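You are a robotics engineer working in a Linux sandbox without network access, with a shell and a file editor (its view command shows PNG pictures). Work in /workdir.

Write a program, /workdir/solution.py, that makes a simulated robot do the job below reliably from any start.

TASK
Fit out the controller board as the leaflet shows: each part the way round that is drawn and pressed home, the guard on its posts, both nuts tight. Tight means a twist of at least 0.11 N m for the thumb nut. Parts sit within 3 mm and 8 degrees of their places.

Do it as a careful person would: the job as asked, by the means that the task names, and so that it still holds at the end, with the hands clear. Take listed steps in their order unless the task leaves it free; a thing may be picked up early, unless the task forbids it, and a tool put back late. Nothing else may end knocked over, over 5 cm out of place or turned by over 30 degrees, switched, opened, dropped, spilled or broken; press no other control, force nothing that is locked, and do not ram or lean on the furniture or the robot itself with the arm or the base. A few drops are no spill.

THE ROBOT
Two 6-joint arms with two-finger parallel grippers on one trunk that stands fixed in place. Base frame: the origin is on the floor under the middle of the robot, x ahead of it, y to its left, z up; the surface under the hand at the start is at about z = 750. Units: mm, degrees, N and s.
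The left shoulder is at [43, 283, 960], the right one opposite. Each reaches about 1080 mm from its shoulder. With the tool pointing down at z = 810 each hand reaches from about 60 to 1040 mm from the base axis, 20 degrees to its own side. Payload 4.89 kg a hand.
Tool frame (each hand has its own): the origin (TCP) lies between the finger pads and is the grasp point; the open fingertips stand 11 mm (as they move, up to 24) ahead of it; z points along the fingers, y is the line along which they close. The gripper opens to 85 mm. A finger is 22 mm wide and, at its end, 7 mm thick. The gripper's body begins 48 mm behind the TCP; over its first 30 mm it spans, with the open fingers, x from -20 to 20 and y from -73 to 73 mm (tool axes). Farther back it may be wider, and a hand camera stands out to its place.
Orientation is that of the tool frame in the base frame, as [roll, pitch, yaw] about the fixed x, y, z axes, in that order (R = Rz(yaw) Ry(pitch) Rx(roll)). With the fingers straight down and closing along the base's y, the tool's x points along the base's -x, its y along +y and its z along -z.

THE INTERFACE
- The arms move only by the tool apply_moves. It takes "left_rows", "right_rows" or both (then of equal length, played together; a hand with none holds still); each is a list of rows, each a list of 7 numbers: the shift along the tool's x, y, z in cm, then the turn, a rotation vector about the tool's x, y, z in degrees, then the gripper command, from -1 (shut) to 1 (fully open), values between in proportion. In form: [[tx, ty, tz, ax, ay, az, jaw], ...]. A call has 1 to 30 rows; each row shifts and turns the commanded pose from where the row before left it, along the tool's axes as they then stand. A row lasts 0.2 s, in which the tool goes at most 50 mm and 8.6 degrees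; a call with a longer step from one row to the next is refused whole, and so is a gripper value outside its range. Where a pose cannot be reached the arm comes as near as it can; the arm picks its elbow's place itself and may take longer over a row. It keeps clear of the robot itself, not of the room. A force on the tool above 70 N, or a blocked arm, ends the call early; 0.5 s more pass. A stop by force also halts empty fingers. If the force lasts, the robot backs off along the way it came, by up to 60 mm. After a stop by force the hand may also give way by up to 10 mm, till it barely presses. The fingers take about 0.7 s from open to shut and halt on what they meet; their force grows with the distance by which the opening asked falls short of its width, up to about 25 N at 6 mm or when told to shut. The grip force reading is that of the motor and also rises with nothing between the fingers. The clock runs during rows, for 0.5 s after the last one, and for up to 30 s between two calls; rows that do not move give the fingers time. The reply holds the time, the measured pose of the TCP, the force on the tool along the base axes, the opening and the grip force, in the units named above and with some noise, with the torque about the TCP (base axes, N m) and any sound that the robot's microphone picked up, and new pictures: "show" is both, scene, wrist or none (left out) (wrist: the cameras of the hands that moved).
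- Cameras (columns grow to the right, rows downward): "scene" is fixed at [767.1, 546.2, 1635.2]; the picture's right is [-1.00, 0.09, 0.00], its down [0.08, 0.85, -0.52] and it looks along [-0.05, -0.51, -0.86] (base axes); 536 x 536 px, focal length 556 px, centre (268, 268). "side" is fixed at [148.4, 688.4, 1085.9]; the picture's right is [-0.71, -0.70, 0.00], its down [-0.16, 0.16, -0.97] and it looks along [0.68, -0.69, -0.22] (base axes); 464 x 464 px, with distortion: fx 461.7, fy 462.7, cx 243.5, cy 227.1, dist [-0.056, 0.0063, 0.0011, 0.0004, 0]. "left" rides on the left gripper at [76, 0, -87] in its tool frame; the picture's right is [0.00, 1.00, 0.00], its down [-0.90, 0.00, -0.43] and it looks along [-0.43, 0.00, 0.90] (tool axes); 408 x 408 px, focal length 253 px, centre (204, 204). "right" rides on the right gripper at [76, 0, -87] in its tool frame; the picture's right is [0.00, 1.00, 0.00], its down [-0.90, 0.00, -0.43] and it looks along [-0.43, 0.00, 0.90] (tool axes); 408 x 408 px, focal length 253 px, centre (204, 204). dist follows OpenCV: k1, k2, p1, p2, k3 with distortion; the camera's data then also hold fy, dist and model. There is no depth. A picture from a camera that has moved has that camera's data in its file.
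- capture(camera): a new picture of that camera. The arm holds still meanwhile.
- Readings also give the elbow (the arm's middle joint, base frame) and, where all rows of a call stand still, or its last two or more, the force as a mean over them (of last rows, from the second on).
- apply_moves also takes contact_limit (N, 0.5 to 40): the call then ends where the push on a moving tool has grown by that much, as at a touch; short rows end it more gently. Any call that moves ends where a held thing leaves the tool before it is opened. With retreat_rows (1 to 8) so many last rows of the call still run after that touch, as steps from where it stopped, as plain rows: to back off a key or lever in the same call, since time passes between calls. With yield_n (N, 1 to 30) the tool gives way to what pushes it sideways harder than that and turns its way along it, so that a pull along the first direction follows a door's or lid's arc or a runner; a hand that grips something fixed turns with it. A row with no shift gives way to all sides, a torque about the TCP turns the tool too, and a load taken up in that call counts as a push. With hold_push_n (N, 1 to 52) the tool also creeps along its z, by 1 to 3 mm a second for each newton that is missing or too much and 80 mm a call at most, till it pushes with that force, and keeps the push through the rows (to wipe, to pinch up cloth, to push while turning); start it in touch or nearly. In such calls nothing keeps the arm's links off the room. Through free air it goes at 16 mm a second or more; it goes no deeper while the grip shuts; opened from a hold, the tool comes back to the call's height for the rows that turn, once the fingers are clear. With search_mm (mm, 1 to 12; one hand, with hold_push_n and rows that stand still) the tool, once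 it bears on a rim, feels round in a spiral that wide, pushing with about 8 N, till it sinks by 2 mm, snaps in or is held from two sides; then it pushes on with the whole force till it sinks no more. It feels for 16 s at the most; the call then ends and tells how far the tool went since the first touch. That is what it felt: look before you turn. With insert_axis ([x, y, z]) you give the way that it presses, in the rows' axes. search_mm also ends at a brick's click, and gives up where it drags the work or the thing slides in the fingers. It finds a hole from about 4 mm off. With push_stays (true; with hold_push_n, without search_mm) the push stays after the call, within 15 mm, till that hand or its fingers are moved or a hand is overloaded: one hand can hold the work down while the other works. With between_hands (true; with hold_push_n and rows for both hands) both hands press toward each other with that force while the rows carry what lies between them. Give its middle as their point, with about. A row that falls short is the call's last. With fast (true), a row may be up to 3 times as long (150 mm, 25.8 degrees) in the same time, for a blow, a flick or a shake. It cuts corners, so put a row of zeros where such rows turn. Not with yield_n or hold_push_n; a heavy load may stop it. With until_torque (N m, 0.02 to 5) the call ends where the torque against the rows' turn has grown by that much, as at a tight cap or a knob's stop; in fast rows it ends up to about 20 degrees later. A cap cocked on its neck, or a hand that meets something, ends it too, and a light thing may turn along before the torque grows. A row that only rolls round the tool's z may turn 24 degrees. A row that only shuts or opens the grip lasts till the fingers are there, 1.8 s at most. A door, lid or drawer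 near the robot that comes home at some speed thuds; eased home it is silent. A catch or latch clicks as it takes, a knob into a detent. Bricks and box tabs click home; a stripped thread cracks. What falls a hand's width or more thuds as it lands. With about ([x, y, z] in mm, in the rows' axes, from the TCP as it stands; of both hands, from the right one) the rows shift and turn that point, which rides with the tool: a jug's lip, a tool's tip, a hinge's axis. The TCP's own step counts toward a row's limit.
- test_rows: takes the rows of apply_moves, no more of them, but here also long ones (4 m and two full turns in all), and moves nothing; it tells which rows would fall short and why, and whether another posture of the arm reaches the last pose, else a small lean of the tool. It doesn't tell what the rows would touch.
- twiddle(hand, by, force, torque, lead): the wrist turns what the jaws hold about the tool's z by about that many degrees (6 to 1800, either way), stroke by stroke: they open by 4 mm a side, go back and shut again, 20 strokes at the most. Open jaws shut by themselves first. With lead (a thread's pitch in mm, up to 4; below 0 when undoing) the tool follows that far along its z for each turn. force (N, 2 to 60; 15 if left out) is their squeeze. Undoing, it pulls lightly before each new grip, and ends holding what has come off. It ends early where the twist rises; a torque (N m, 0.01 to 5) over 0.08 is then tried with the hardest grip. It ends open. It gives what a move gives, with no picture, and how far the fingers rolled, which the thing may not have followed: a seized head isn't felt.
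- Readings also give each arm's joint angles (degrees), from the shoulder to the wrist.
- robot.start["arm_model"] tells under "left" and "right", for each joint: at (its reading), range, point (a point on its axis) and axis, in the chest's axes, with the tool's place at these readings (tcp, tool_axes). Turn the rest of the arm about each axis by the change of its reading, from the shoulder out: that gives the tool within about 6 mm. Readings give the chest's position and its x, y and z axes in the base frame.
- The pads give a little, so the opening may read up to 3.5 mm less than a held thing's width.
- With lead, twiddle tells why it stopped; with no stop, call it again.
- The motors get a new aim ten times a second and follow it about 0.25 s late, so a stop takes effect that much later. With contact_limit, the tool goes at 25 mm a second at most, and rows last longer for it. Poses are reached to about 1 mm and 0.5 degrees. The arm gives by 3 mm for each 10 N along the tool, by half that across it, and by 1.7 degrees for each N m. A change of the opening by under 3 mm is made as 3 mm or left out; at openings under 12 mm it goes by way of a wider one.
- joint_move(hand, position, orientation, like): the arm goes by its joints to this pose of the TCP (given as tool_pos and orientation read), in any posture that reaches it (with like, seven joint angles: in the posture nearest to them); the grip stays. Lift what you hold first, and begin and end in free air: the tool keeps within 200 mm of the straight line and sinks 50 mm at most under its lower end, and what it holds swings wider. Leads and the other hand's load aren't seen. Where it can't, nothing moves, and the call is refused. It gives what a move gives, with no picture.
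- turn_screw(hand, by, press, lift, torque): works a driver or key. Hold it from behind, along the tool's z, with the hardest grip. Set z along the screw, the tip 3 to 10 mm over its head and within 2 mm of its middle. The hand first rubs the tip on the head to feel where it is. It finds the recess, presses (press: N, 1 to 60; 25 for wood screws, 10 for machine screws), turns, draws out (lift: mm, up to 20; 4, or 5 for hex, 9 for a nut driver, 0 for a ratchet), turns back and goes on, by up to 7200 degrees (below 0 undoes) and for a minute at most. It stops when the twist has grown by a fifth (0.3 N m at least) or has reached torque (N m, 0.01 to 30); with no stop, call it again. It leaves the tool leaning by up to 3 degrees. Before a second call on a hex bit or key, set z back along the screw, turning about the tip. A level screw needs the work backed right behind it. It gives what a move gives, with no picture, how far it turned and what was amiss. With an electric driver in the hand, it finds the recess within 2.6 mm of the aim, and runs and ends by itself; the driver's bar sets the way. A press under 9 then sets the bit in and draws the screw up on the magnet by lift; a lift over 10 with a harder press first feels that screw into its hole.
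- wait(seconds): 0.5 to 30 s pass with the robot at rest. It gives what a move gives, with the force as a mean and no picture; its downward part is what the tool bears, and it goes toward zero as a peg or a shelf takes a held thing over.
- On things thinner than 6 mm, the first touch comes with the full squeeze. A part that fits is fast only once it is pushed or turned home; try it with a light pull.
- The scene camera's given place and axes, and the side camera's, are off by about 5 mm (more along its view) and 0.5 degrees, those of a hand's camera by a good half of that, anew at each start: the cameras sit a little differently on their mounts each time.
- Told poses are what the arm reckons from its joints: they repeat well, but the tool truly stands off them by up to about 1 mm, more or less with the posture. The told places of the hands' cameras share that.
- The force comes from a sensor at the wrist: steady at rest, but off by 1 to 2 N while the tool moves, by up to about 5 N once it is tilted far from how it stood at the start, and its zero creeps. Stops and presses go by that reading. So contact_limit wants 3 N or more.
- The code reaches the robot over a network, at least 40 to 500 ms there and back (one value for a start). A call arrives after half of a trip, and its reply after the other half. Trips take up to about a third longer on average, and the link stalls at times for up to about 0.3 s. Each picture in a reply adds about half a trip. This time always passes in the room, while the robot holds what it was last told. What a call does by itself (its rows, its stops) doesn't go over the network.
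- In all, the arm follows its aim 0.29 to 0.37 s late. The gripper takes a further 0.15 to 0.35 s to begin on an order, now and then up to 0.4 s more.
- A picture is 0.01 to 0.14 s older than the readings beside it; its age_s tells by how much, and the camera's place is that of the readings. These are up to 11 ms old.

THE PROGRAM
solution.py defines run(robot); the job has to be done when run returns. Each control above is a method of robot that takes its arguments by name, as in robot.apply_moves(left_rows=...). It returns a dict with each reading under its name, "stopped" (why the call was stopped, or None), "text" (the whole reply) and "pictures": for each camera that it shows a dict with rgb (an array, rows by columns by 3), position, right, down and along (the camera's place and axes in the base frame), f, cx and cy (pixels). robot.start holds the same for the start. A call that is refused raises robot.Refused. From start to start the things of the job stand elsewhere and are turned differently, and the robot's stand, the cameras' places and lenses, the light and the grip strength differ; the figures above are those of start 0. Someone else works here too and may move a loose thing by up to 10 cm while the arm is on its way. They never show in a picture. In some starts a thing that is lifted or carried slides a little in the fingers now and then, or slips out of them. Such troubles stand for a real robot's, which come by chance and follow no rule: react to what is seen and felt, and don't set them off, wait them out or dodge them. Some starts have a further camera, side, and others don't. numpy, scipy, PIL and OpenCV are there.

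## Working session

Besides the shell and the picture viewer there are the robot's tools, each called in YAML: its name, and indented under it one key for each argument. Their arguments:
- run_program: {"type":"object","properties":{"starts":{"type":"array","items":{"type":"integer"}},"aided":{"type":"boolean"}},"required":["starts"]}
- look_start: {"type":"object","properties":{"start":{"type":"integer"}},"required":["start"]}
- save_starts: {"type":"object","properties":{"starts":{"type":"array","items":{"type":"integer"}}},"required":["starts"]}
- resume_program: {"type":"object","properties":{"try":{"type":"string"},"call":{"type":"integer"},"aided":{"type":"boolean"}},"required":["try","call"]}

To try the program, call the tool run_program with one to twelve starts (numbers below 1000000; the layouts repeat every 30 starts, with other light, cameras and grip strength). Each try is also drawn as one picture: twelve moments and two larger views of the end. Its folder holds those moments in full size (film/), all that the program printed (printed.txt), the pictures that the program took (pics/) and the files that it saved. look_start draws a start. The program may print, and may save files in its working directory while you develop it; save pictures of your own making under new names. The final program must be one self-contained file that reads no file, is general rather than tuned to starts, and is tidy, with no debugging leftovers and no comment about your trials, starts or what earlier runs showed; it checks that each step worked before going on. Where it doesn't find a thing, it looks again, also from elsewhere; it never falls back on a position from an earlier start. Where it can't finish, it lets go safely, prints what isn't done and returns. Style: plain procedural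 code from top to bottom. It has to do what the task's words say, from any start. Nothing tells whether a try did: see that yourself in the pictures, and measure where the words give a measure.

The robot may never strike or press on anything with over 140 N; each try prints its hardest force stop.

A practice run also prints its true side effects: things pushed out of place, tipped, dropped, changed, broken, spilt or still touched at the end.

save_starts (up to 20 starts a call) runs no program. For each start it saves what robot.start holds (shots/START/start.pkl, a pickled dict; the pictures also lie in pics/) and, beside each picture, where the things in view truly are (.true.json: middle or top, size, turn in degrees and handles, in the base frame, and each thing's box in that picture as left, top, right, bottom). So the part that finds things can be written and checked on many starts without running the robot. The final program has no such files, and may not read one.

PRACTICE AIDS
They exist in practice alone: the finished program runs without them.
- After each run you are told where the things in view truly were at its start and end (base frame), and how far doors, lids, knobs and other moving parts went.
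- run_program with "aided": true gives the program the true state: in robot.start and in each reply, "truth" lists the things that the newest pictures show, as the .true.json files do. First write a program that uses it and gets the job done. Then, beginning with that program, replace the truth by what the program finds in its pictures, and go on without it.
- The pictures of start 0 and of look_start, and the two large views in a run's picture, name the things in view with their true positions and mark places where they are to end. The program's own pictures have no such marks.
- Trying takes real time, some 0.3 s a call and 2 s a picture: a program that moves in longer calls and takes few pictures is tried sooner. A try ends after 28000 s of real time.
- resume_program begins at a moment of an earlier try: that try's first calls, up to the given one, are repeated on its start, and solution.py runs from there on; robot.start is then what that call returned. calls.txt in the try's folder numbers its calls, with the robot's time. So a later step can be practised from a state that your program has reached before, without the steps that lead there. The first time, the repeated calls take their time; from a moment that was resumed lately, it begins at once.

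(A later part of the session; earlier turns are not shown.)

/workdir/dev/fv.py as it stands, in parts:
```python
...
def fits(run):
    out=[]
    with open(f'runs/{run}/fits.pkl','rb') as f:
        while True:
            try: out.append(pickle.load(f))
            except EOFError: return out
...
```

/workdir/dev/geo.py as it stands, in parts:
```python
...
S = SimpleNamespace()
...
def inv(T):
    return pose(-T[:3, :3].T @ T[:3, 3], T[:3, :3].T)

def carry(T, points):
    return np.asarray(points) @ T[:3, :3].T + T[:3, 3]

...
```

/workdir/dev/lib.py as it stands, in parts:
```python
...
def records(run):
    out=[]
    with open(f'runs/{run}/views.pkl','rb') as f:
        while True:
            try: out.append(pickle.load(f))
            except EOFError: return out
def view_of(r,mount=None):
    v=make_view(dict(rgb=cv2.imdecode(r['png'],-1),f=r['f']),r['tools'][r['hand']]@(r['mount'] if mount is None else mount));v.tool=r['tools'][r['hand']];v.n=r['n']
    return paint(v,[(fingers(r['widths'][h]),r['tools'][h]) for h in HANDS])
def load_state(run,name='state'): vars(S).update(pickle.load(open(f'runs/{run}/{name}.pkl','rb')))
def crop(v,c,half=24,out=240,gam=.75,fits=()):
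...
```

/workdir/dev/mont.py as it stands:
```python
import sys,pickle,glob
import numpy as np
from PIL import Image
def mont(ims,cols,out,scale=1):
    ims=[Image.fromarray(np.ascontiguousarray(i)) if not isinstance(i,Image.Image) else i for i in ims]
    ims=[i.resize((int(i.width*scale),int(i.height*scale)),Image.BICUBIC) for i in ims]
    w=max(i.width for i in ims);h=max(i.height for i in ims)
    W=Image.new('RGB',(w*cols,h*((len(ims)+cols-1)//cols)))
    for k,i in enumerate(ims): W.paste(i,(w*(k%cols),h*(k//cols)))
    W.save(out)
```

```bash
cd /workdir/runs; for s in 10 16; do echo "#### $s"; grep -E "=====|SETBACK|MISSED|STAGING|pressed|twiddle|IN |SEATED|>>" 013_start$s/log.txt | cut -c1-190; done | head -190
```

```text
#### 10
   53.2 ===== driver call 14
  200.6 IN driver [-0.17  0.05  3.47]
  212.7       >> apply_moves heard: snap
  221.5 pressed -0.18 0 [-5.6, -5.1, 31.7]
  230.8 SEATED driver ('driver module', [827.0, 18.0, 781.0], -90.0, 0) wanted [826.1   17.79 780.52]
  230.8 ===== driver call 77
  325.6 MISSED driver [0.44 0.16 3.82]
  336.5 IN driver [0.64 0.06 2.42]
  349.9       >> apply_moves heard: snap
  360.2 pressed -0.17 0 [-6.3, -1.8, 33.1]
  369.9 SEATED driver ('driver module', [827.0, -22.0, 781.0], -90.0, 0) wanted [826.61 -22.17 780.39]
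  369.9 ===== driver call 137
  457.9       >> apply_moves heard: snap
  466.2 IN driver [ 0.53 -0.08  0.43]
  473.8 SEATED driver ('driver module', [828.0, -62.0, 782.0], -90.0, 0) wanted [827.06 -61.97 780.47]
  473.8 ===== display call 176
  519.4       >> apply_moves heard: snap
  528.2 IN display [ 0.13 -0.39  0.79]
  534.8 SEATED display ('display module', [782.0, -37.0, 777.0], -89.0, 0) wanted [781.63 -37.23 776.96]
  534.8 ===== processor call 201
  658.9       >> apply_moves heard: snap
  664.8 IN processor [-0.34 -0.05  0.8 ]
  671.0 SEATED processor ('processor module', [782.0, 22.0, 778.0], -90.0, 1) wanted [781.95  22.83 776.87]
  671.0 ===== plug call 248
  752.5       >> apply_moves heard: snap
  759.8 IN plug [ 0.39 -0.26 -0.24]
  766.4 SEATED plug ('terminal plug', [872.0, 18.0, 780.0], -90.0, 0) wanted [871.45  17.99 779.68]
  766.4 ===== plug call 284
  848.8       >> apply_moves heard: snap
  854.7 IN plug [0.72 0.46 0.29]
  860.9 SEATED plug ('terminal plug', [872.0, -21.0, 780.0], 90.0, 0) wanted [871.55 -21.83 779.34]
  860.9 ===== plug call 319
  911.4       >> apply_moves heard: snap
  920.2 IN plug [ 0.29 -0.32  0.43]
  926.6 SEATED plug ('terminal plug', [872.0, -62.0, 780.0], -90.0, 0) wanted [872.2  -61.45 780.11]
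  926.6 ===== red fuse call 346
 1017.6 IN red fuse [ 0.21 -0.28  3.59]
 1031.8       >> apply_moves heard: snap
 1039.0 pressed -0.77 0 [-6.8, 0.7, 33.0]
 1048.9 SEATED red fuse ('red fuse', [783.0, -78.0, 779.0], 90.0, 0) wanted [782.67 -77.88 778.39]
 1048.9 ===== blue fuse call 396
 1152.0 IN blue fuse [0.9  0.13 2.63]
 1163.9       >> apply_moves heard: snap
 1172.7 pressed -0.27 0 [-7.0, -2.1, 35.2]
 1181.0 SEATED blue fuse ('blue fuse', [783.0, -105.0, 779.0], 90.0, 1) wanted [ 782.41 -105.03  777.54]
 1181.0 ===== relay call 449
 1263.9       >> apply_moves heard: snap
 1272.8 IN relay [-0.05 -0.22 -0.39]
 1278.8 SEATED relay ('relay', [869.0, -136.0, 786.0], -90.0, 1) wanted [ 868.85 -135.36  784.91]
 1278.8 ===== relay call 489
 1366.3       >> apply_moves heard: snap
 1367.8 IN relay [ 0.14 -0.43  2.72]
 1373.6 SEATED relay ('relay', [828.0, -136.0, 786.0], -90.0, 1) wanted [ 827.84 -135.74  785.06]
 1373.6 ===== knob call 526
 1386.7 SETBACK knob the knob is not where it was
 1483.3 IN knob [0.73 0.47 0.18]
 1497.5       >> apply_moves heard: snap
 1504.8 pressed 0.06 0 [-4.4, -2.7, 35.1]
 1513.3 SEATED knob ('speed knob', [783.0, -142.0, 784.0], -23.0, 0) wanted [ 782.71 -141.93  783.16]
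 1513.3 ===== guard call 583
 1567.4 IN guard [-0.3  -0.17 -0.34]
 1573.2 SEATED guard ('driver guard', [829.0, -22.0, 800.0], 90.0, 0) wanted [828.54 -21.92 799.05]
 1573.2 ===== nut call 609
 1630.2 IN nut [ 0.2  -0.02  3.79]
 1696.2 twiddle None 1040.0 [  6.03 100.3   76.74] [0.7, -0.7, 0.3]
 1760.8 twiddle None 900.0 [  5.43 100.6   75.04] [0.2, 0.1, -0.1]
 1760.8       >> twiddle fingers rolled: 224.0 | strokes: 4 | stopped: the twist at the wrist rose to the torque asked for
 1796.7 twiddle the twist at the wrist rose to the torque asked for 224.0 [  5.83 100.7   75.24] [-0.2, -0.7, -0.2]
 1802.8 SEATED nut ('thumb nut', [829.0, 51.0, 808.0], -8.0, 0) wanted [828.81  51.05 807.87]
 1802.8 ===== nut call 636
 1816.1 SETBACK nut the nut is not where it was
 1909.3 IN nut [-0.09  0.09  4.56]
 1975.3 twiddle None 1040.0 [  6.12 -44.7   77.48] [0.2, -0.8, 0.5]
 2038.3 twiddle None 900.0 [  6.33 -44.1   76.78] [0.8, -0.7, 0.3]
 2038.3       >> twiddle fingers rolled: 235.0 | strokes: 5 | stopped: the twist at the wrist rose to the torque asked for
 2084.8 twiddle the twist at the wrist rose to the torque asked for 235.0 [  5.92 -44.8   76.58] [0.5, -1.1, 0.6]
 2090.9 SEATED nut ('thumb nut', [829.0, -94.0, 808.0], 177.0, 0) wanted [828.33 -94.1  807.26]
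#### 16
   51.0 ===== driver call 14
  195.0       >> apply_moves heard: snap
  205.6 IN driver [ 0.71  0.19 -0.58]
  211.0 SEATED driver ('driver module', [776.0, 118.0, 781.0], -90.0, 0) wanted [775.62 118.63 781.15]
  211.0 ===== driver call 68
  269.0       >> apply_moves stopped in row 2 (right hand): the held thing left the tool; the commanded pose is now the measured one
  299.7       >> apply_moves heard: snap
  310.4 IN driver [-0.04 -0.03  0.01]
  316.0 SEATED driver ('driver module', [777.0, 78.0, 782.0], -90.0, 0) wanted [775.82  78.75 781.27]
  316.0 ===== driver call 109
  390.2       >> apply_moves heard: snap
  396.8 IN driver [-0.05 -0.26  0.68]
  402.4 SEATED driver ('driver module', [777.0, 38.0, 782.0], -90.0, 2) wanted [776.88  38.08 781.4 ]
  402.4 ===== display call 144
  444.3       >> apply_moves heard: snap
  452.2 IN display [ 0.33 -0.09 -0.25]
  458.0 SEATED display ('display module', [731.0, 62.0, 777.0], -90.0, 0) wanted [731.19  62.63 777.07]
  458.0 ===== processor call 167
  510.2 IN processor [-0.22  0.01  1.46]
  522.8       >> apply_moves heard: snap
  529.4 pressed 0.27 0 [-9.3, -5.9, 32.9]
  538.3 SEATED processor ('processor module', [731.0, 123.0, 777.0], -90.0, 0) wanted [730.28 123.1  776.63]
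  538.3 ===== plug call 207
  617.8       >> apply_moves heard: snap
  629.7 IN plug [ 2.22  0.16 -0.25]
  652.4 pressed -0.62 5 [-12.6, -4.1, 36.1]
  660.0 SEATED plug ('terminal plug', [821.0, 119.0, 780.0], 91.0, 0) wanted [820.43 119.79 780.35]
  660.0 ===== plug call 262
  739.8       >> apply_moves heard: snap
  749.0 IN plug [-0.22  0.28  0.25]
  754.4 SEATED plug ('terminal plug', [822.0, 79.0, 780.0], 91.0, 0) wanted [820.81  80.08 780.2 ]
  754.4 ===== plug call 300
  832.7       >> apply_moves heard: snap
  842.0 IN plug [ 0.26  0.   -0.69]
  847.8 SEATED plug ('terminal plug', [821.0, 39.0, 780.0], -90.0, 0) wanted [820.64  40.09 780.25]
  847.8 ===== red fuse call 339
  955.5       >> apply_moves heard: snap
  964.8 IN red fuse [-0.41 -0.34  0.1 ]
  969.9 SEATED red fuse ('red fuse', [732.0, 23.0, 779.0], -90.0, 2) wanted [731.56  22.93 778.97]
  969.9 ===== blue fuse call 385
  980.8 STAGING blue fuse right False 19.1 10 16.0
 1122.5 MISSED blue fuse [ 0.31 -0.18  6.94]
 1136.5 MISSED blue fuse [ 0.71 -0.48  6.84]
 1150.9 MISSED blue fuse [-0.89 -0.18  5.64]
 1163.8 MISSED blue fuse [ 1.11 -0.68  6.84]
 1179.5 MISSED blue fuse [ 0.01 -1.18  6.64]
 1195.5 MISSED blue fuse [0.31 0.02 6.74]
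 1204.4       >> apply_moves heard: snap
 1212.3 IN blue fuse [-1.59 -0.68 -0.26]
 1218.3 SEATED blue fuse ('blue fuse', [732.0, -5.0, 779.0], -90.0, 0) wanted [732.58  -4.5  779.17]
 1218.3 ===== relay call 504
 1276.4       >> apply_moves stopped in row 2 (left hand): the held thing left the tool; the commanded pose is now the measured one
 1303.8       >> apply_moves heard: snap
 1314.4 IN relay [ 0.45 -0.11 -0.87]
 1320.2 SEATED relay ('relay', [819.0, -35.0, 786.0], -90.0, 1) wanted [818.55 -35.33 785.13]
 1320.2 ===== relay call 546
 1404.3       >> apply_moves heard: snap
 1413.5 IN relay [ 0.07 -0.34 -0.65]
 1418.9 SEATED relay ('relay', [778.0, -35.0, 786.0], -90.0, 1) wanted [778.14 -35.03 785.88]
 1418.9 ===== knob call 585
 1473.3       >> apply_moves heard: snap
 1479.9 IN knob [-0.16 -0.08 -0.39]
 1486.1 SEATED knob ('speed knob', [733.0, -41.0, 784.0], -88.0, 0) wanted [732.03 -40.73 784.27]
 1486.1 ===== guard call 613
 1540.1 IN guard [ 0.36 -0.04  0.84]
 1545.5 SEATED guard ('driver guard', [779.0, 79.0, 800.0], 90.0, 0) wanted [777.47  79.68 799.98]
 1545.5 ===== nut call 642
 1589.1 IN nut [-0.12  0.27  4.47]
 1654.5 twiddle None 1060.0 [  5.89 100.98  78.72] [1.3, -0.2, 0.6]
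 1717.6 twiddle None 900.0 [  5.49 100.58  77.72] [0.8, -1.3, -0.6]
 1717.6       >> twiddle fingers rolled: 199.0 | strokes: 4 | stopped: the twist at the wrist rose to the torque asked for
 1752.5 twiddle the twist at the wrist rose to the torque asked for 199.0 [  5.09 100.88  77.62] [1.7, -0.7, -0.1]
 1758.6 SEATED nut ('thumb nut', [777.0, 151.0, 808.0], 12.0, 0) wanted [777.77 150.49 808.46]
 1758.6 ===== nut call 666
 1810.9 IN nut [-0.06 -0.56  4.77]
 1875.8 twiddle None 1060.0 [  4.99 -44.3   76.92] [-0.3, 1.2, 0.4]
 1939.1 twiddle None 900.0 [  5.09 -44.8   74.72] [-0.3, 1.3, 0.2]
 1939.1       >> twiddle fingers rolled: 199.0 | strokes: 4 | stopped: the twist at the wrist rose to the torque asked for
 1974.5 twiddle the twist at the wrist rose to the torque asked for 199.0 [  5.39 -44.51  74.92] [-0.2, 1.5, 0.7]
 1980.3 SEATED nut ('thumb nut', [778.0, 6.0, 808.0], -97.0, 0) wanted [777.23   7.01 807.91]
```

```bash
cd /workdir/runs; for s in 3 5 7 9 11 12 13 14 15; do echo "#### $s"; grep -E "SETBACK|MISSED|STAGING|FAILED|UNSEEN|FINISHED|>>.*(stopped|thud)" 013_start$s/log.txt | grep -v "gripper value\|jaw" | cut -c1-200 | awk '{k=$0; sub(/^ *[0-9.]+ /,"",k); if (c[k]++<2) print}' | head -24; done
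```

```text
#### 3
  426.9 SETBACK processor the processor is not where it was
  426.9 SETBACK processor 1.0047058823529413 is not a number from -1 to 1
  426.9 SETBACK processor 1.0047058823529413 is not a number from -1 to 1
  426.9 FAILED processor
#### 5
  256.1       >> apply_moves stopped in row 2 (right hand): the held thing left the tool; the commanded pose is now the measured one
  915.8 STAGING blue fuse left False 19.0 10 11.8
 1213.6       >> apply_moves stopped in row 2 (left hand): the held thing left the tool; the commanded pose is now the measured one
 1532.7       >> twiddle fingers rolled: 230.0 | strokes: 4 | stopped: the twist at the wrist rose to the torque asked for
 1583.7 STAGING nut left False 19.4 10 7.6
 1605.8 SETBACK nut there is no room to lay the nut down
 1605.8 SETBACK nut there is no room to lay the nut down
 1605.8 FAILED nut
#### 7
  313.7 STAGING driver left True 30.0 10 13.9
  434.0 MISSED driver [ 0.76 -0.04  4.61]
  442.6 MISSED driver [0.46 0.16 4.21]
  844.4 BOARD UNSEEN
  871.9 STAGING red fuse right False 19.1 3.5 16.7
 1046.4 STAGING blue fuse right False 19.1 10 14.4
 1097.0 STAGING blue fuse right False 19.0 10 12.1
 1231.1       >> apply_moves stopped in row 7 (right hand): the held thing left the tool; the commanded pose is now the measured one
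 1233.2 SETBACK blue fuse the right hand was stopped: stopped in row 7 (right hand): the held thing left the tool; the commanded pose is now the measured one
 1355.9 SETBACK blue fuse the blue fuse does not go home
 1367.3 SETBACK blue fuse the right hand finds no free way
 1367.3 SETBACK blue fuse 1.0047058823529413 is not a number from -1 to 1
 1367.3 SETBACK blue fuse 1.0047058823529413 is not a number from -1 to 1
 1367.3 FAILED blue fuse
#### 9
  860.9 SETBACK red fuse there is no room for the fingers at the red fuse
  860.9 SETBACK red fuse 1.0047058823529413 is not a number from -1 to 1
  860.9 SETBACK red fuse 1.0047058823529413 is not a number from -1 to 1
  860.9 FAILED red fuse
#### 11
  446.8 SETBACK display the right hand finds no free way
  463.5 SETBACK display the right hand finds no free way
  627.5 FAILED display
  638.7 STAGING processor left False 19.0 10 15.2
  677.8 SETBACK processor the left hand finds no free way
  681.0 SETBACK processor the left hand finds no free way
  701.1 FAILED processor
#### 12
  115.2 SETBACK driver 1.0023529411764707 is not a number from -1 to 1
  115.2 SETBACK driver 1.0023529411764707 is not a number from -1 to 1
  115.2 FAILED driver
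#### 13
  248.5       >> apply_moves stopped in row 1 (right hand): the held thing left the tool; the commanded pose is now the measured one
  346.6       >> apply_moves stopped in row 20 (right hand): the held thing left the tool; the commanded pose is now the measured one
  351.2 SETBACK driver the right hand was stopped: stopped in row 20 (right hand): the held thing left the tool; the commanded pose is now the measured one
  372.1 SETBACK driver the driver is not where it was
  372.1 SETBACK driver 1.0023529411764707 is not a number from -1 to 1
  372.1 SETBACK driver 1.0023529411764707 is not a number from -1 to 1
  372.1 FAILED driver
#### 14
  112.7 SETBACK driver the left hand finds no free way
  112.7 SETBACK driver 1.0047058823529413 is not a number from -1 to 1
  112.7 SETBACK driver 1.0047058823529413 is not a number from -1 to 1
  112.7 FAILED driver
#### 15
  504.3 SETBACK processor the processor has slipped
  979.6 SETBACK blue fuse there is no room for the fingers at the blue fuse
  979.6 SETBACK blue fuse 1.0023529411764707 is not a number from -1 to 1
  979.6 SETBACK blue fuse 1.0023529411764707 is not a number from -1 to 1
  979.6 FAILED blue fuse
```

```bash
cd /workdir; cat dev/lib.py dev/fv.py dev/bv.py dev/sv.py dev/det.py dev/pl2.py
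```

```text
import os,sys,json,glob
for _f in ('geo','swatch','p2_models','p3_vision','p4_motion','p5_find','p6_plan','p7_job'):
    if os.path.exists(f'dev/{_f}.py'): exec(compile(open(f'dev/{_f}.py').read(),f'dev/{_f}.py','exec'))
sys.path.insert(0,'dev')
from mont import *
np.set_printoptions(precision=2,suppress=True,linewidth=200)
prepare()
NAME={'driver module':'driver','display module':'display','processor module':'processor','terminal plug':'plug','speed knob':'knob','thumb nut':'nut','driver guard':'guard','relay':'relay','red fuse':'red fuse','blue fuse':'blue fuse'}
def note(*a): pass
def records(run):
    out=[]
    with open(f'runs/{run}/views.pkl','rb') as f:
        while True:
            try: out.append(pickle.load(f))
            except EOFError: return out
def view_of(r,mount=None):
    v=make_view(dict(rgb=cv2.imdecode(r['png'],-1),f=r['f']),r['tools'][r['hand']]@(r['mount'] if mount is None else mount));v.tool=r['tools'][r['hand']];v.n=r['n']
    return paint(v,[(fingers(r['widths'][h]),r['tools'][h]) for h in HANDS])
def load_state(run,name='state'): vars(S).update(pickle.load(open(f'runs/{run}/{name}.pkl','rb')))
def crop(v,c,half=24,out=240,gam=.75,fits=()):
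    d=depth_of(v,np.array(c,float));uv=project(v,np.array(c,float));r=half*v.f/d
    A=np.array([[2*r/out,0,uv[0]-r],[0,2*r/out,uv[1]-r]])
    im=cv2.warpAffine(v.rgb,A,(out,out),flags=cv2.INTER_CUBIC|cv2.WARP_INVERSE_MAP)
    im=(255*(im/255.)**gam).astype('u1')
    for shape,T in fits:
        e=outline(v,shape,T)
        for u,w in (project(v,carry(T,e.points))-A[:,2])/A[0,0]: cv2.circle(im,(int(round(u)),int(round(w))),1,(255,0,255),-1)
    return im
exec(open('dev/lib.py').read())
def fits(run):
    out=[]
    with open(f'runs/{run}/fits.pkl','rb') as f:
        while True:
            try: out.append(pickle.load(f))
            except EOFError: return out
if __name__=='__main__':
    run=sys.argv[1];t0,t1=map(float,sys.argv[2:4]);R={r['n']:r for r in records(run)};ims=[]
    half=float(sys.argv[4]) if len(sys.argv)>4 else 28
    for f in fits(run):
        if t0<=f['time']<=t1:
            for n in f['ns']:
                v=view_of(R[n]);c=carry(f['T'],S.shape[f['kind']].middle)
                a=crop(v,c,half,300);b=crop(v,c,half,300,fits=[(S.shape[f['kind']],f['T'])])
                cv2.putText(a,'%d %.0f %s %.2f'%(n,R[n]['time'],f['tag'][:12],f['score']),(2,12),0,.45,(255,255,0))
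                ims.append(np.vstack([a,b]))
    mont(ims,min(len(ims),6),'pics/a.png')
exec(open('dev/lib.py').read())
run=sys.argv[1];R={r['n']:r for r in records(run)};ims=[]
print([(r['n'],round(r['time']),r['tag'][:9]) for r in R.values() if r['tag'].startswith('seat')])
for n in map(int,sys.argv[2:]):
    r=R[n];S.K=r['K'];v=with_kit(view_of(r));s=2.2
    res=[]
    for dy in (0,1,2,3):
        K,sh=refine([v],S.board,shifted(S.K,dy*EY),(5,4,3,2.5,2,1.5),stiffness(S.K,(2,2,.5),(.02,.02,.2)));res.append((sh,K));print(n,dy,K[:3,3]-S.K[:3,3],round(sh,2))
    K=max(res,key=lambda e:e[0])[1]
    im=cv2.resize(v.rgb,None,fx=s,fy=s,interpolation=cv2.INTER_CUBIC);im=(255*(im/255.)**.75).astype('u1')
    e=outline(v,S.board,K)
    for u,w in (project(v,carry(K,e.points))+.5)*s: im[min(int(w),len(im)-1),min(int(u),len(im)-1)]=(255,0,255)
    ims.append(im)
mont(ims,2,'pics/a.png')
exec(open('dev/lib.py').read())
def overlay(v,parts,s=1):
    im=cv2.resize(v.rgb,None,fx=s,fy=s,interpolation=cv2.INTER_CUBIC);im=(255*(im/255.)**.75).astype('u1')
    for p in parts:
        if depth_of(v,middle_of(p))<20: continue
        e=outline(v,S.shape[p.kind],p.T)
        for u,w in (project(v,carry(p.T,e.points))+.5)*s: im[min(int(w),len(im)-1),min(int(u),len(im)-1)]=(255,0,255)
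        u,w=project(v,middle_of(p))*s;cv2.putText(im,'%s %.2f'%(p.kind[:5],getattr(p,'score',0)),(int(u)-20,int(w)-16*int(s)),0,.4,(255,255,0))
    return im
if __name__=='__main__':
    run=sys.argv[1];load_state(run)
    V=[view_of(r) for r in records(run) if r['tag']=='survey']
    mont([overlay(v,S.parts)[:300] for v in V],4,'pics/a.png')
exec(open('dev/lib.py').read());exec(open('dev/cmp.py').read().split('\n',1)[1].split("if __name__")[0])
for run in sys.argv[1:]:
    run=run.replace('runs/','');load_state(run);s=int(run.split('start')[1]);t0=time.time()
    V=[with_kit(view_of(r)) for r in records(run) if r['tag']=='survey']
    S.parts=detect(V,ORDER)
    for p in S.parts: p.fitted=False
    compare(s,S.parts);pickle.dump({k: getattr(S, k) for k in ('K', 'mount', 'told_mount', 'parts', 'held', 'jaw')}, open(f'runs/{run}/state.pkl', 'wb'))
    print(round(time.time()-t0),flush=True)
exec(open('dev/lib.py').read())
S.held=dict.fromkeys(HANDS)
for kx,ky in eval(os.environ.get('KS','[(820,100)]')):
  S.K=pose([kx,ky,754]);S.parts=[]
  for kind in (sys.argv[1:] or ['driver','display','processor','plug','red fuse','relay','knob','nut']):
    out=[]
    ups=list(UPS[kind])+([EX] if kind in ROUND else [])
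    for up in ups[1:2]+ups[2:3]*(kind in ROUND or 'fuse' in kind)+ups[5:6]*('fuse' in kind):
        res=''
        for yaw in (0,90,200):
            R=turn(EZ,yaw)@axes(up,(0.6,0.7,0.5)).T
            sh=S.shape[kind]
            p=SimpleNamespace(kind=kind,fitted=False,T=pose([*(carry(S.K,[-100,-100,0])-R@sh.middle)[:2],754-(sh.hull@R[2]).min()],R))
            S.parts=[p]
            w=whole_way(p,1);w2=w or whole_way(p,2)
            res+=' %s%.0f'%(w.hand[0],w.cost) if w else ' 2%s%.0f'%(w2.hand[0],w2.cost) if w2 else ' --'
        out.append('%s:%s'%(np.round(up,1).tolist(),res))
    print(kx,kind,' ; '.join(out).replace('.0','').replace(', ',','),flush=True)
```

```bash
cd /workdir/runs; for s in 12 14; do echo "#### $s"; grep -v "not a number" 013_start$s/log.txt | cut -c1-420 | head -14; tail -8 013_start$s/moves.txt | cut -c1-250| head -3; grep -v REFUSED 013_start$s/moves.txt | tail -3 | cut -c1-250; done; echo "### 11"; grep -n "" 013_start11/log.txt | sed -n '/===== display/,$p' | cut -c1-260 | head -30; echo ...; sed -n '/===== processor/,$p' 013_start11/log.txt | cut -c1-260 | head -24
```

```text
#### 12
   22.1 calibrated right [720.04 149.65 753.98] [-0.97  0.81 -2.3 ] [0.28 0.34 0.31 0.32 0.33 0.35]
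   49.8 calibrated left [720.04 149.95 754.15] [ 1.86  1.71 -2.67] [0.39 0.47 0.43 0.46 0.44 0.4 ]
   49.8 ===== driver call 14
   78.8 surveyed missing 1 [('guard', [675.0, -125.0, 768.0], 0.55), ('driver', [781.0, 305.0, 762.0], 1.07), ('nut', [641.0, 308.0, 760.0], 1.05), ('display', [646.0, 378.0, 762.0], 1.04), ('plug', [750.0, 456.0, 761.0], 1.0), ('plug', [803.0, 473.0, 759.0], 0.99), ('driver', [787.0, 397.0, 761.0], 0.97), ('knob', [619.0, 158.0, 762.0], 0.92), ('blue fuse', [776.0, -166.0, 756.0], 0.87), ('plug', [617.0, 477.0, 758.
  115.2 inspect driver left [781.66 305.32 762.17] moved [0.46 0.22 0.28] 3.0 tilt 103.0 score 0.87 0.29 ('driver module', [782.0, 305.0, 761.0], -126.0, 103)
  115.2 FAILED driver
  115.2 Traceback (most recent call last):
  File "solution.py", line 1723, in run
    recover(0)
    ~~~~~~~^^^
  File "solution.py", line 1607, in recover
    rest(hand)
    ~~~~^^^^^^
  File "solution.py", line 872, in rest
REFUSED apply_moves 1.0023529411764707 is not a number from -1 to 1
REFUSED apply_moves 1.0023529411764707 is not a number from -1 to 1
REFUSED apply_moves 1.0023529411764707 is not a number from -1 to 1
29 110.2 cpu 0.2 apply_m left 20 {'show': 'wrist'} [744.1, 232.0, 801.5] [173.7, -7.8, 30.6] [-0.6, 0.8, -0.3] 85.1 
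30 113.3 cpu 0.1 apply_m left 10 {'show': 'wrist'} [698.8, 317.0, 792.0] [-180.0, 0.1, 29.9] [-0.6, -0.2, -0.7] 85.1 
31 115.2 cpu 0.1 apply_m left 4 {'show': 'wrist'} [777.5, 313.9, 805.4] [167.2, -15.3, 31.5] [-0.3, 1.6, 0.2] 85.1 
#### 14
   21.3 calibrated right [769.49  -0.63 755.14] [ 1.16 -0.12  1.42] [0.42 0.41 0.4  0.45 0.43 0.45]
   46.5 calibrated left [770.12   0.04 754.59] [ 1.92 -1.36  3.8 ] [0.31 0.42 0.35 0.41 0.39 0.37]
   46.5 ===== driver call 14
   71.5 surveyed missing 1 [('guard', [764.0, -275.0, 769.0], 1.0), ('blue fuse', [788.0, -164.0, 758.0], 1.1), ('knob', [786.0, -221.0, 763.0], 1.09), ('processor', [789.0, 159.0, 764.0], 1.04), ('relay', [724.0, -227.0, 763.0], 1.04), ('plug', [776.0, 328.0, 760.0], 0.99), ('nut', [672.0, -0.0, 760.0], 0.91), ('red fuse', [659.0, -44.0, 757.0], 0.9), ('plug', [835.0, 278.0, 761.0], 0.87), ('plug', [658.0, 152.0, 76
  112.7 inspect driver left [839.52 223.71 763.06] moved [-0.52 -0.35  1.32] 1.9 tilt 101.4 score 0.88 0.26 ('driver module', [840.0, 224.0, 761.0], -106.0, 103)
  112.7 plan driver left 20.8 10 [0.   0.97 0.26] [ 0.   -1.14 -4.52] 12.1
  112.7 SETBACK driver the left hand finds no free way
  112.7 FAILED driver
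  112.7 Traceback (most recent call last):
  File "solution.py", line 1723, in run
    recover(0)
    ~~~~~~~^^^
  File "solution.py", line 1607, in recover
    rest(hand)
REFUSED apply_moves 1.0047058823529413 is not a number from -1 to 1
REFUSED apply_moves 1.0047058823529413 is not a number from -1 to 1
REFUSED apply_moves 1.0047058823529413 is not a number from -1 to 1
29 109.6 cpu 0.1 apply_m left 20 {'show': 'wrist'} [759.3, 215.5, 801.7] [179.9, -0.3, -29.6] [0.5, 0.5, 0.1] 85.2 
30 111.2 cpu 0.1 apply_m left 4 {'show': 'wrist'} [809.2, 301.6, 800.9] [-180.0, 0.2, -30.1] [0.3, -0.1, 0.3] 85.2 
31 112.7 cpu 0.1 apply_m left 4 {'show': 'wrist'} [836.0, 224.1, 801.5] [-173.9, -19.3, -31.1] [0.0, 0.5, 0.1] 85.2 
### 11
54:  428.6 ===== display call 143
55:  437.6 inspect display left [590.67 330.21 759.45] moved [ 0.22  0.32 -0.22] 0.7 tilt 9.2 score 1.14 0.4 ('display module', [591.0, 330.0, 759.0], -151.0, 10)
56:  437.6 plan display right 27.8 10 [ 0. -0. -1.] [ 0.   -0.   -2.47] 15.0
57:  446.8 SETBACK display the right hand finds no free way
58:  455.8 inspect display left [590.75 330.03 759.14] moved [-0.09 -0.05 -0.25] 0.5 tilt 8.7 score 0.92 0.27 ('display module', [591.0, 330.0, 759.0], -151.0, 10)
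59:  455.8 plan display right 27.8 10 [ 0. -0. -1.] [ 0.   -0.   -2.47] 15.1
60:  463.5 SETBACK display the right hand finds no free way
61:  472.4 inspect display left [590.72 329.99 759.26] moved [-0.11  0.    0.01] 0.6 tilt 8.1 score 0.94 0.28 ('display module', [591.0, 330.0, 759.0], -151.0, 10)
62:  472.4 plan display right 27.8 10 [ 0. -0. -1.] [ 0.   -0.   -2.47] 15.0
63:  480.0 SETBACK display the right hand finds no free way
64:  488.8 inspect display left [590.95 330.12 759.  ] moved [0.24 0.19 0.02] 2.4 tilt 10.4 score 0.95 0.29 ('display module', [591.0, 330.0, 759.0], -151.0, 10)
65:  488.8 plan display right 27.8 10 [ 0. -0. -1.] [ 0.   -0.   -2.47] 15.8
66:  496.6 SETBACK display the right hand finds no free way
67:  505.5 inspect display left [590.62 330.12 759.28] moved [-0.18 -0.22 -0.03] 2.0 tilt 8.5 score 1.11 0.39 ('display module', [591.0, 330.0, 759.0], -151.0, 10)
68:  505.5 plan display right 27.8 10 [ 0. -0. -1.] [ 0.   -0.   -2.47] 15.1
69:  513.2 SETBACK display the right hand finds no free way
70:  521.9 inspect display left [590.81 330.18 759.09] moved [0.11 0.14 0.07] 1.3 tilt 9.7 score 1.05 0.34 ('display module', [591.0, 330.0, 759.0], -151.0, 10)
71:  521.9 plan display right 27.8 10 [ 0. -0. -1.] [ 0.   -0.   -2.47] 15.3
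72:  529.1 SETBACK display the right hand finds no free way
73:  537.9 inspect display left [590.88 330.36 759.19] moved [0.02 0.03 0.04] 0.2 tilt 9.6 score 1.1 0.38 ('display module', [591.0, 330.0, 759.0], -151.0, 10)
74:  537.9 plan display right 27.8 10 [ 0. -0. -1.] [ 0.   -0.   -2.47] 15.2
75:  545.6 SETBACK display the right hand finds no free way
76:  554.7 inspect display left [590.76 330.27 759.19] moved [-0.11 -0.02  0.07] 0.4 tilt 9.2 score 0.94 0.29 ('display module', [591.0, 330.0, 759.0], -151.0, 10)
77:  554.7 plan display right 27.8 10 [ 0. -0. -1.] [ 0.   -0.   -2.47] 15.1
78:  562.2 SETBACK display the right hand finds no free way
79:  570.7 inspect display left [590.73 330.17 759.46] moved [ 0.07 -0.08 -0.03] 0.6 tilt 8.6 score 1.06 0.36 ('display module', [591.0, 330.0, 759.0], -151.0, 10)
80:  570.7 plan display right 27.8 10 [ 0. -0. -1.] [ 0.   -0.   -2.47] 15.0
81:  578.1 SETBACK display the right hand finds no free way
82:  586.9 inspect display left [590.69 330.15 759.17] moved [-0.03 -0.03 -0.12] 0.6 tilt 9.2 score 1.12 0.4 ('display module', [591.0, 330.0, 759.0], -151.0, 10)
83:  586.9 plan display right 27.8 10 [ 0. -0. -1.] [ 0.   -0.   -2.47] 15.2
...
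  627.5 ===== processor call 191
  638.7 inspect processor left [821.57 356.94 757.58] moved [  8.35 -10.73  -1.5 ] 19.5 tilt 0.0 score 1.36 0.36 ('processor module', [821.0, 357.0, 757.0], 44.0, 0)
  638.7 STAGING processor left False 19.0 10 15.2
  648.9 glance processor [ 0.11 -0.04  0.07] 0.0 score 1.0 0.34
  658.9 shut 18.7 19.0 33.1 [-0.5, -0.7, 0.2]
  671.0 put down [ 720.59 -170.02  760.85] [ 0.47 -0.03  0.14]
  677.8 SETBACK processor the left hand finds no free way
  681.0 SETBACK processor the left hand finds no free way
  684.1 SETBACK processor the left hand finds no free way
  686.8 SETBACK processor the left hand finds no free way
  688.8 SETBACK processor the left hand finds no free way
  690.8 SETBACK processor the left hand finds no free way
  692.8 SETBACK processor the left hand finds no free way
  694.9 SETBACK processor the left hand finds no free way
  696.9 SETBACK processor the left hand finds no free way
  699.0 SETBACK processor the left hand finds no free way
  701.1 SETBACK processor the left hand finds no free way
  701.1 FAILED processor
  703.1 Traceback (most recent call last):
  File "solution.py", line 1723, in run
    recover(0)
    ~~~~~~~^^^
  File "solution.py", line 1607, in recover
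    rest(hand)
```

```bash
cd /workdir/runs; grep -E "=====|SETBACK|MISSED|STAGING|FAILED|UNSEEN|FINISHED|surveyed|inspect|SEATED" 013_start8/log.txt | cut -c1-230 | awk '{k=$0; sub(/^ *[0-9.]+ /,"",k); k=substr(k,1,30); if (c[k]++<3) print}' | head -70
```

```text
   51.5 ===== driver call 14
   81.4 surveyed missing 2 [('guard', [865.0, -275.0, 768.0], 0.98), ('processor', [808.0, 226.0, 763.0], 1.12), ('blue fuse', [767.0, -318.0, 756.0], 1.06), ('red fuse', [858.0, -198.0, 757.0], 0.95), ('driver', [892.0, 300.0, 76
  118.8 inspect driver left [892.62 298.97 761.89] moved [ 0.07 -1.03 -1.09] 1.2 tilt 103.0 score 0.98 0.34 ('driver module', [893.0, 299.0, 761.0], -113.0, 103)
  206.9 SEATED driver ('driver module', [876.0, 68.0, 781.0], -90.0, 0) wanted [876.38  67.59 780.65]
  206.9 ===== driver call 65
  218.5 inspect driver left [814.55 285.28 761.15] moved [0.07 0.22 0.61] 4.9 tilt 103.0 score 0.97 0.31 ('driver module', [814.0, 285.0, 761.0], -95.0, 103)
  291.8 MISSED driver [0.16 0.22 5.07]
  330.6 SETBACK driver the driver does not sit right
  343.6 inspect driver left [876.86  28.06 781.56] moved [ 0.29 -0.02  0.58] 1.6 tilt 1.6 score 0.72 0.27 ('driver module', [877.0, 28.0, 781.0], -90.0, 0)
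  369.8 FINISHED driver ('driver module', [877.0, 28.0, 781.0], -90.0, 0) wanted [876.57  28.09 780.98]
  369.8 ===== driver call 143
  376.8 inspect driver left [854.06 284.9  770.15] moved [-0.01 -0.05 -0.02] 5.3 tilt 0.0 score 0.78 0.31 ('driver module', [854.0, 285.0, 771.0], -90.0, 0)
  423.9 SEATED driver ('driver module', [877.0, -12.0, 782.0], -90.0, 1) wanted [876.83 -11.73 781.28]
  423.9 ===== display call 168
  433.9 inspect display left [965.72 310.54 757.82] moved [ 6.28  2.18 -1.05] 32.7 tilt 30.8 score 1.13 0.4 ('display module', [965.0, 310.0, 758.0], -17.0, 30)
  433.9 SETBACK display there is no room for the fingers at the display
  458.6 inspect display left [965.82 310.3  758.33] moved [ 0.2  -0.16  0.43] 0.2 tilt 31.0 score 1.11 0.39 ('display module', [965.0, 310.0, 758.0], -17.0, 30)
  458.6 SETBACK display there is no room for the fingers at the display
  481.6 inspect display left [965.82 310.51 757.98] moved [ 0.03  0.01 -0.3 ] 0.8 tilt 30.7 score 1.09 0.38 ('display module', [965.0, 310.0, 758.0], -17.0, 30)
  481.6 SETBACK display there is no room for the fingers at the display
  504.1 inspect display left [965.69 310.33 757.84] moved [-0.33 -0.11 -0.17] 2.3 tilt 33.0 score 1.06 0.36 ('display module', [965.0, 310.0, 758.0], -17.0, 30)
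  525.1 inspect display left [965.65 310.28 757.74] moved [ 0.01  0.08 -0.15] 0.0 tilt 33.0 score 1.08 0.38 ('display module', [965.0, 310.0, 758.0], -17.0, 30)
  547.7 inspect display left [965.86 310.4  758.39] moved [0.27 0.   0.71] 2.2 tilt 31.0 score 1.09 0.39 ('display module', [965.0, 310.0, 758.0], -17.0, 30)
  569.2 inspect display left [965.6  310.23 758.01] moved [-0.38 -0.15 -0.43] 2.2 tilt 33.0 score 1.08 0.38 ('display module', [965.0, 310.0, 758.0], -17.0, 30)
  591.8 inspect display left [965.57 310.19 757.85] moved [ 0.08  0.04 -0.09] 0.2 tilt 33.0 score 1.08 0.38 ('display module', [965.0, 310.0, 758.0], -17.0, 30)
  613.2 inspect display left [965.72 310.34 757.8 ] moved [ 0.01  0.02 -0.04] 0.1 tilt 33.0 score 1.12 0.4 ('display module', [965.0, 310.0, 758.0], -17.0, 30)
  635.0 inspect display left [965.68 310.56 757.78] moved [0.14 0.2  0.13] 2.3 tilt 30.8 score 1.14 0.41 ('display module', [965.0, 310.0, 758.0], -17.0, 30)
  658.3 inspect display left [965.95 310.31 758.54] moved [ 0.29 -0.23  0.57] 0.3 tilt 30.9 score 1.1 0.39 ('display module', [965.0, 310.0, 758.0], -17.0, 30)
  681.2 inspect display left [965.56 310.32 757.71] moved [-0.43  0.06 -0.75] 2.2 tilt 33.0 score 1.09 0.38 ('display module', [965.0, 310.0, 758.0], -17.0, 30)
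  681.2 FAILED display
  694.3 ===== processor call 216
  701.5 inspect processor left [809.09 227.31 761.87] moved [ 0.95  0.22 -0.91] 12.6 tilt 6.8 score 1.26 0.28 ('processor module', [809.0, 227.0, 762.0], 66.0, 8)
  752.6 SEATED processor ('processor module', [831.0, 72.0, 777.0], -90.0, 1) wanted [831.1   72.27 776.67]
  752.6 ===== plug call 242
  766.7 inspect plug left [973.82 201.58 755.27] moved [-1.34 -0.7   1.31] 0.0 tilt 90.0 score 1.03 0.38 ('terminal plug', [974.0, 201.0, 756.0], -91.0, 90)
  857.8 SEATED plug ('terminal plug', [920.0, 68.0, 781.0], -90.0, 1) wanted [920.4   67.47 779.74]
  857.8 ===== plug call 285
  869.5 inspect plug left [901.38 254.41 759.29] moved [-0.03 -0.17 -0.46] 2.0 tilt 90.0 score 0.97 0.38 ('terminal plug', [901.0, 255.0, 760.0], -77.0, 90)
  952.2 SEATED plug ('terminal plug', [921.0, 28.0, 780.0], -90.0, 0) wanted [920.63  27.77 779.52]
  952.2 ===== plug call 324
  960.1 inspect plug right [769.22 -32.69 759.13] moved [ 0.09  0.35 -0.04] 0.2 tilt 90.0 score 0.86 0.33 ('terminal plug', [769.0, -32.0, 760.0], 75.0, 90)
 1049.7 SEATED plug ('terminal plug', [921.0, -12.0, 781.0], -90.0, 2) wanted [920.84 -12.38 779.68]
 1049.7 ===== red fuse call 363
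 1058.4 inspect red fuse right [ 858.77 -198.47  756.07] moved [ 0.32  0.1  -0.75] 0.2 tilt 90.0 score 1.03 0.37 ('red fuse', [859.0, -198.0, 757.0], 26.0, 90)
 1058.4 STAGING red fuse right False 19.0 10 10.6
 1108.1 inspect red fuse left [771.5  100.56 756.5 ] moved [0.77 0.5  0.07] 0.2 tilt 90.0 score 1.15 0.44 ('red fuse', [771.0, 100.0, 757.0], 34.0, 90)
 1216.8 SEATED red fuse ('red fuse', [832.0, -28.0, 779.0], 90.0, 0) wanted [831.37 -28.43 778.05]
 1216.8 ===== blue fuse call 432
 1224.8 inspect blue fuse right [ 770.14 -317.48  756.27] moved [0.59 0.81 0.68] 0.0 tilt 90.0 score 1.04 0.35 ('blue fuse', [770.0, -317.0, 757.0], -102.0, 90)
 1335.2 SEATED blue fuse ('blue fuse', [832.0, -55.0, 779.0], 90.0, 0) wanted [831.71 -54.76 778.39]
 1335.2 ===== relay call 485
 1379.5 surveyed missing 1 [('guard', [866.0, -275.0, 768.0], 0.84), ('display', [966.0, 311.0, 758.0], 1.03), ('nut', [762.0, -168.0, 759.0], 0.96), ('nut', [740.0, 7.0, 755.0], 0.86), ('knob', [746.0, -89.0, 760.0], 0.7), ('rela
 1410.6 inspect relay right [ 927.21 -226.95  760.86] moved [ 1.56 -0.09  0.67] 3.9 tilt 90.0 score 0.35 0.25 ('relay', [927.0, -226.0, 762.0], -48.0, 90)
 1410.6 SETBACK relay the relay is not where it was
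 1461.2 surveyed missing 1 [('guard', [867.0, -275.0, 768.0], 0.84), ('display', [966.0, 311.0, 757.0], 1.05), ('nut', [762.0, -168.0, 759.0], 0.97), ('nut', [740.0, 7.0, 755.0], 0.86), ('knob', [745.0, -89.0, 760.0], 0.58), ('rel
 1497.5 inspect relay right [ 927.16 -226.94  761.09] moved [ 0.96 -0.05  0.63] 4.0 tilt 90.0 score 0.33 0.27 ('relay', [927.0, -226.0, 762.0], -48.0, 90)
 1497.5 SETBACK relay the relay is not where it was
 1549.2 surveyed missing 1 [('guard', [866.0, -275.0, 768.0], 0.85), ('display', [965.0, 311.0, 758.0], 1.03), ('nut', [762.0, -168.0, 759.0], 0.95), ('nut', [740.0, 7.0, 755.0], 0.85), ('knob', [746.0, -89.0, 760.0], 0.61), ('rel
 1585.4 inspect relay right [ 927.12 -226.92  761.14] moved [ 0.83 -0.23  0.73] 3.7 tilt 90.0 score 0.33 0.26 ('relay', [927.0, -226.0, 762.0], -48.0, 90)
 1585.4 SETBACK relay the relay is not where it was
 1673.1 inspect relay right [ 927.36 -226.77  761.03] moved [ 0.83 -0.08  0.38] 3.1 tilt 90.0 score 0.31 0.24 ('relay', [927.0, -226.0, 762.0], -48.0, 90)
 1760.1 inspect relay right [ 927.13 -226.82  761.14] moved [0.82 0.22 0.52] 3.8 tilt 90.0 score 0.34 0.24 ('relay', [927.0, -226.0, 762.0], -48.0, 90)
 1847.1 inspect relay right [ 927.05 -226.65  760.49] moved [ 1.23 -0.02 -0.23] 3.7 tilt 90.0 score 0.31 0.26 ('relay', [927.0, -226.0, 762.0], -48.0, 90)
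 1933.3 inspect relay right [ 927.17 -226.98  761.  ] moved [1.2  0.03 0.89] 4.3 tilt 90.0 score 0.35 0.26 ('relay', [927.0, -226.0, 762.0], -48.0, 90)
 2024.5 inspect relay right [ 927.42 -226.71  760.61] moved [ 1.14 -0.3   0.48] 2.3 tilt 88.3 score 0.39 0.31 ('relay', [927.0, -226.0, 762.0], -48.0, 90)
 2114.1 inspect relay right [ 927.29 -226.84  760.86] moved [0.63 0.16 0.31] 3.7 tilt 90.0 score 0.3 0.24 ('relay', [927.0, -226.0, 762.0], -48.0, 90)
 2205.4 inspect relay right [ 927.2  -226.85  760.94] moved [ 0.98 -0.25  0.47] 4.0 tilt 90.0 score 0.37 0.26 ('relay', [927.0, -226.0, 762.0], -48.0, 90)
 2295.1 inspect relay right [ 927.16 -226.74  760.76] moved [ 0.69 -0.18  0.58] 3.7 tilt 90.0 score 0.33 0.26 ('relay', [927.0, -226.0, 762.0], -48.0, 90)
 2377.2 inspect relay right [ 927.27 -226.82  760.46] moved [ 1.23  0.08 -0.15] 3.7 tilt 90.0 score 0.34 0.24 ('relay', [927.0, -226.0, 762.0], -48.0, 90)
 2377.2 FAILED relay
```

```bash
cd /workdir; export OMP_NUM_THREADS=1; python dev/fv.py 013_start8 1400 1420 40; cp pics/a.png pics/b.png; python - <<'E'
exec(open('dev/lib.py').read())
run='013_start8';load_state(run)
V=[view_of(r) for r in records(run) if r['tag']=='survey'][:10]
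mont([(255*(v.rgb[:300]/255.)**.75).astype('u1') for v in V],4,'pics/a.png')
E
```

```text
(no output)
```

View /workdir/pics/b.png

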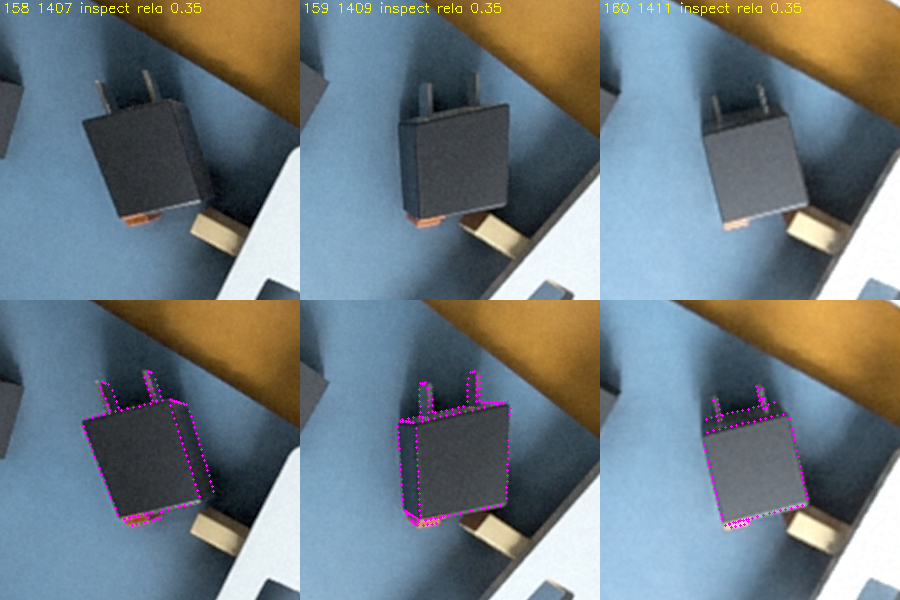

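View /workdir/pics/a.png

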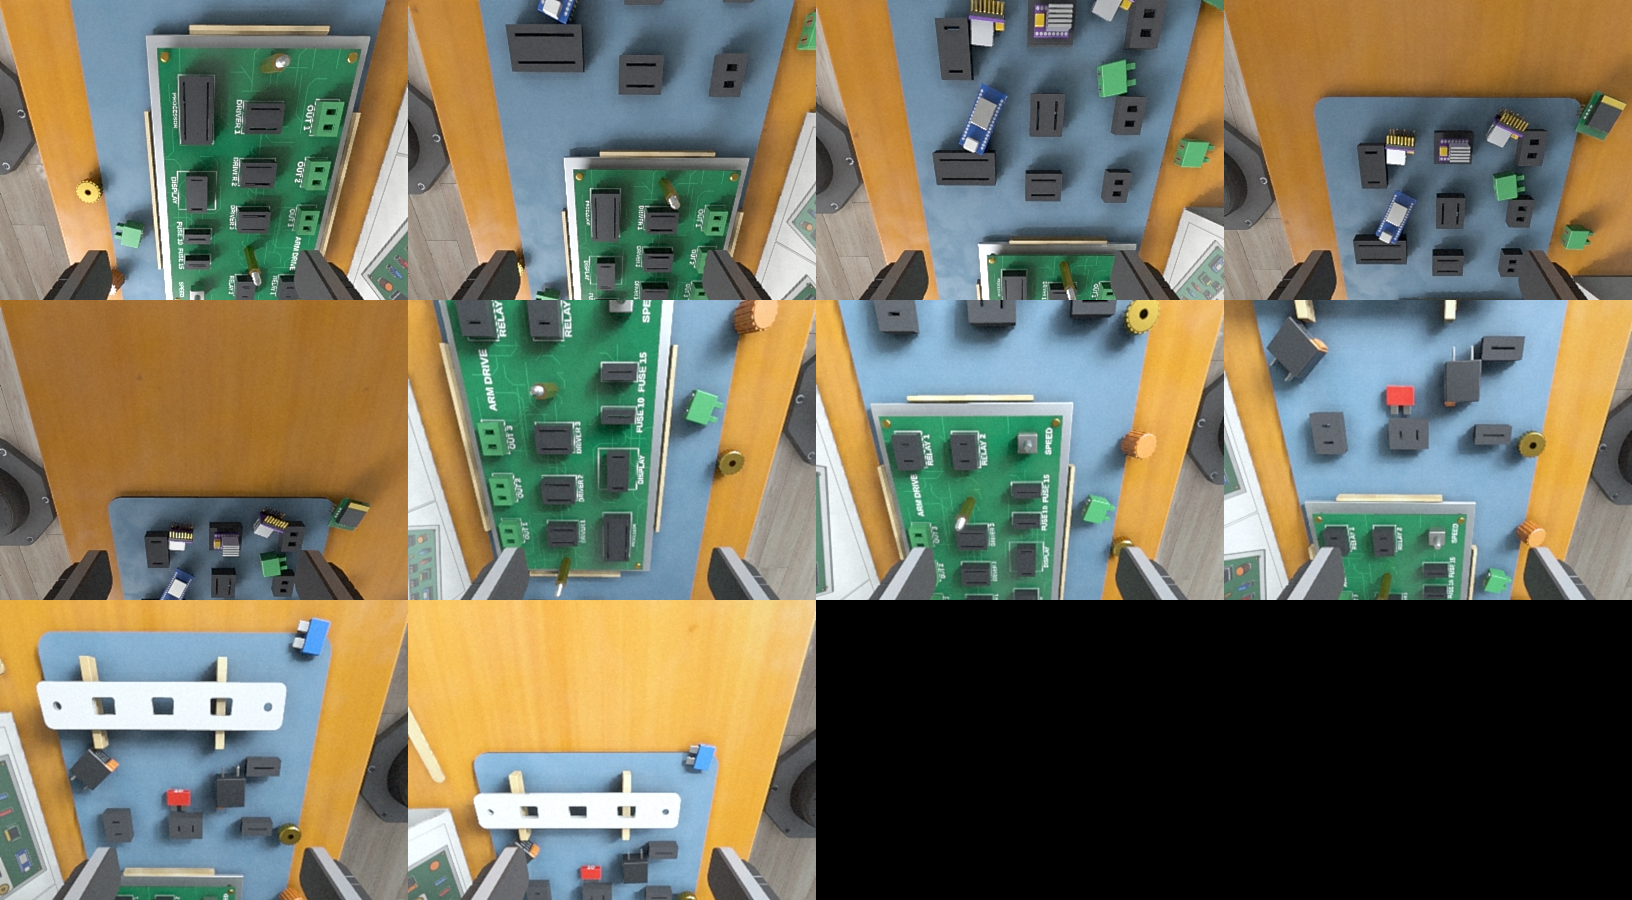

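```bash
cd /workdir; export OMP_NUM_THREADS=1; python - <<'E'
import sys
sys.argv=['x']
exec(open('dev/fv.py').read().split("if __name__")[0])
ims=[]
for run,t in (('013_start9',860.9),('013_start15',979.6),('013_start8',433.9),('013_start5',1583.7),('013_start7',871.9),('013_start16',980.8)):
    R={r['n']:r for r in records(run)}
    f=min(fits(run),key=lambda f:abs(f['time']-t))
    print(run,f['kind'],f['score'],carry(inv(R[f['ns'][0]]['K']),carry(f['T'],S.shape[f['kind']].middle)),R[f['ns'][0]]['K'][:3,3]);print(f['T'][:3,:3])
    col=[]
    for n in f['ns'][:3]:
        v=view_of(R[n]);c=carry(f['T'],S.shape[f['kind']].middle)
        col.append(crop(v,c,40,280,fits=[(S.shape[f['kind']],f['T']),(S.kit,R[n]['K'])]))
    while len(col)<3: col.append(col[0]*0)
    ims.append(np.vstack(col))
mont(ims,6,'pics/a.png')
E
```

```text
013_start9 red fuse 0.8701724597020181 [  77.02 -323.04   -1.46] [771.35  50.68 754.33]
[[ 0.48  0.    0.88]
 [ 0.88 -0.   -0.48]
 [-0.    1.   -0.  ]]
013_start15 blue fuse 1.1745457627074158 [  70.68 -329.45   -0.74] [770.35 -49.88 754.8 ]
[[-0.08  0.04  1.  ]
 [ 0.97 -0.2   0.09]
 [ 0.21  0.98 -0.02]]
013_start8 display 1.1268801739010088 [ 96.33 309.87   3.64] [870.77   0.24 754.18]
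[[ 0.24 -0.96  0.16]
 [ 0.82  0.29  0.49]
 [-0.51  0.01  0.86]]
013_start5 nut 0.6690529949582454 [-126.59  276.75    5.13] [671.68  50.73 753.58]
[[-0.75  0.05 -0.66]
 [-0.09 -1.    0.03]
 [-0.65  0.08  0.75]]
013_start7 red fuse 0.9736381457219466 [   7.88 -180.77    3.27] [872.19 -50.37 753.99]
[[-0.86 -0.    0.51]
 [ 0.51  0.    0.86]
 [-0.    1.    0.  ]]
013_start16 blue fuse 1.06967142980946 [ -26.45 -206.05    1.78] [771.5   51.01 754.72]
[[ 0.24 -0.    0.97]
 [ 0.97 -0.   -0.24]
 [ 0.    1.    0.  ]]
```

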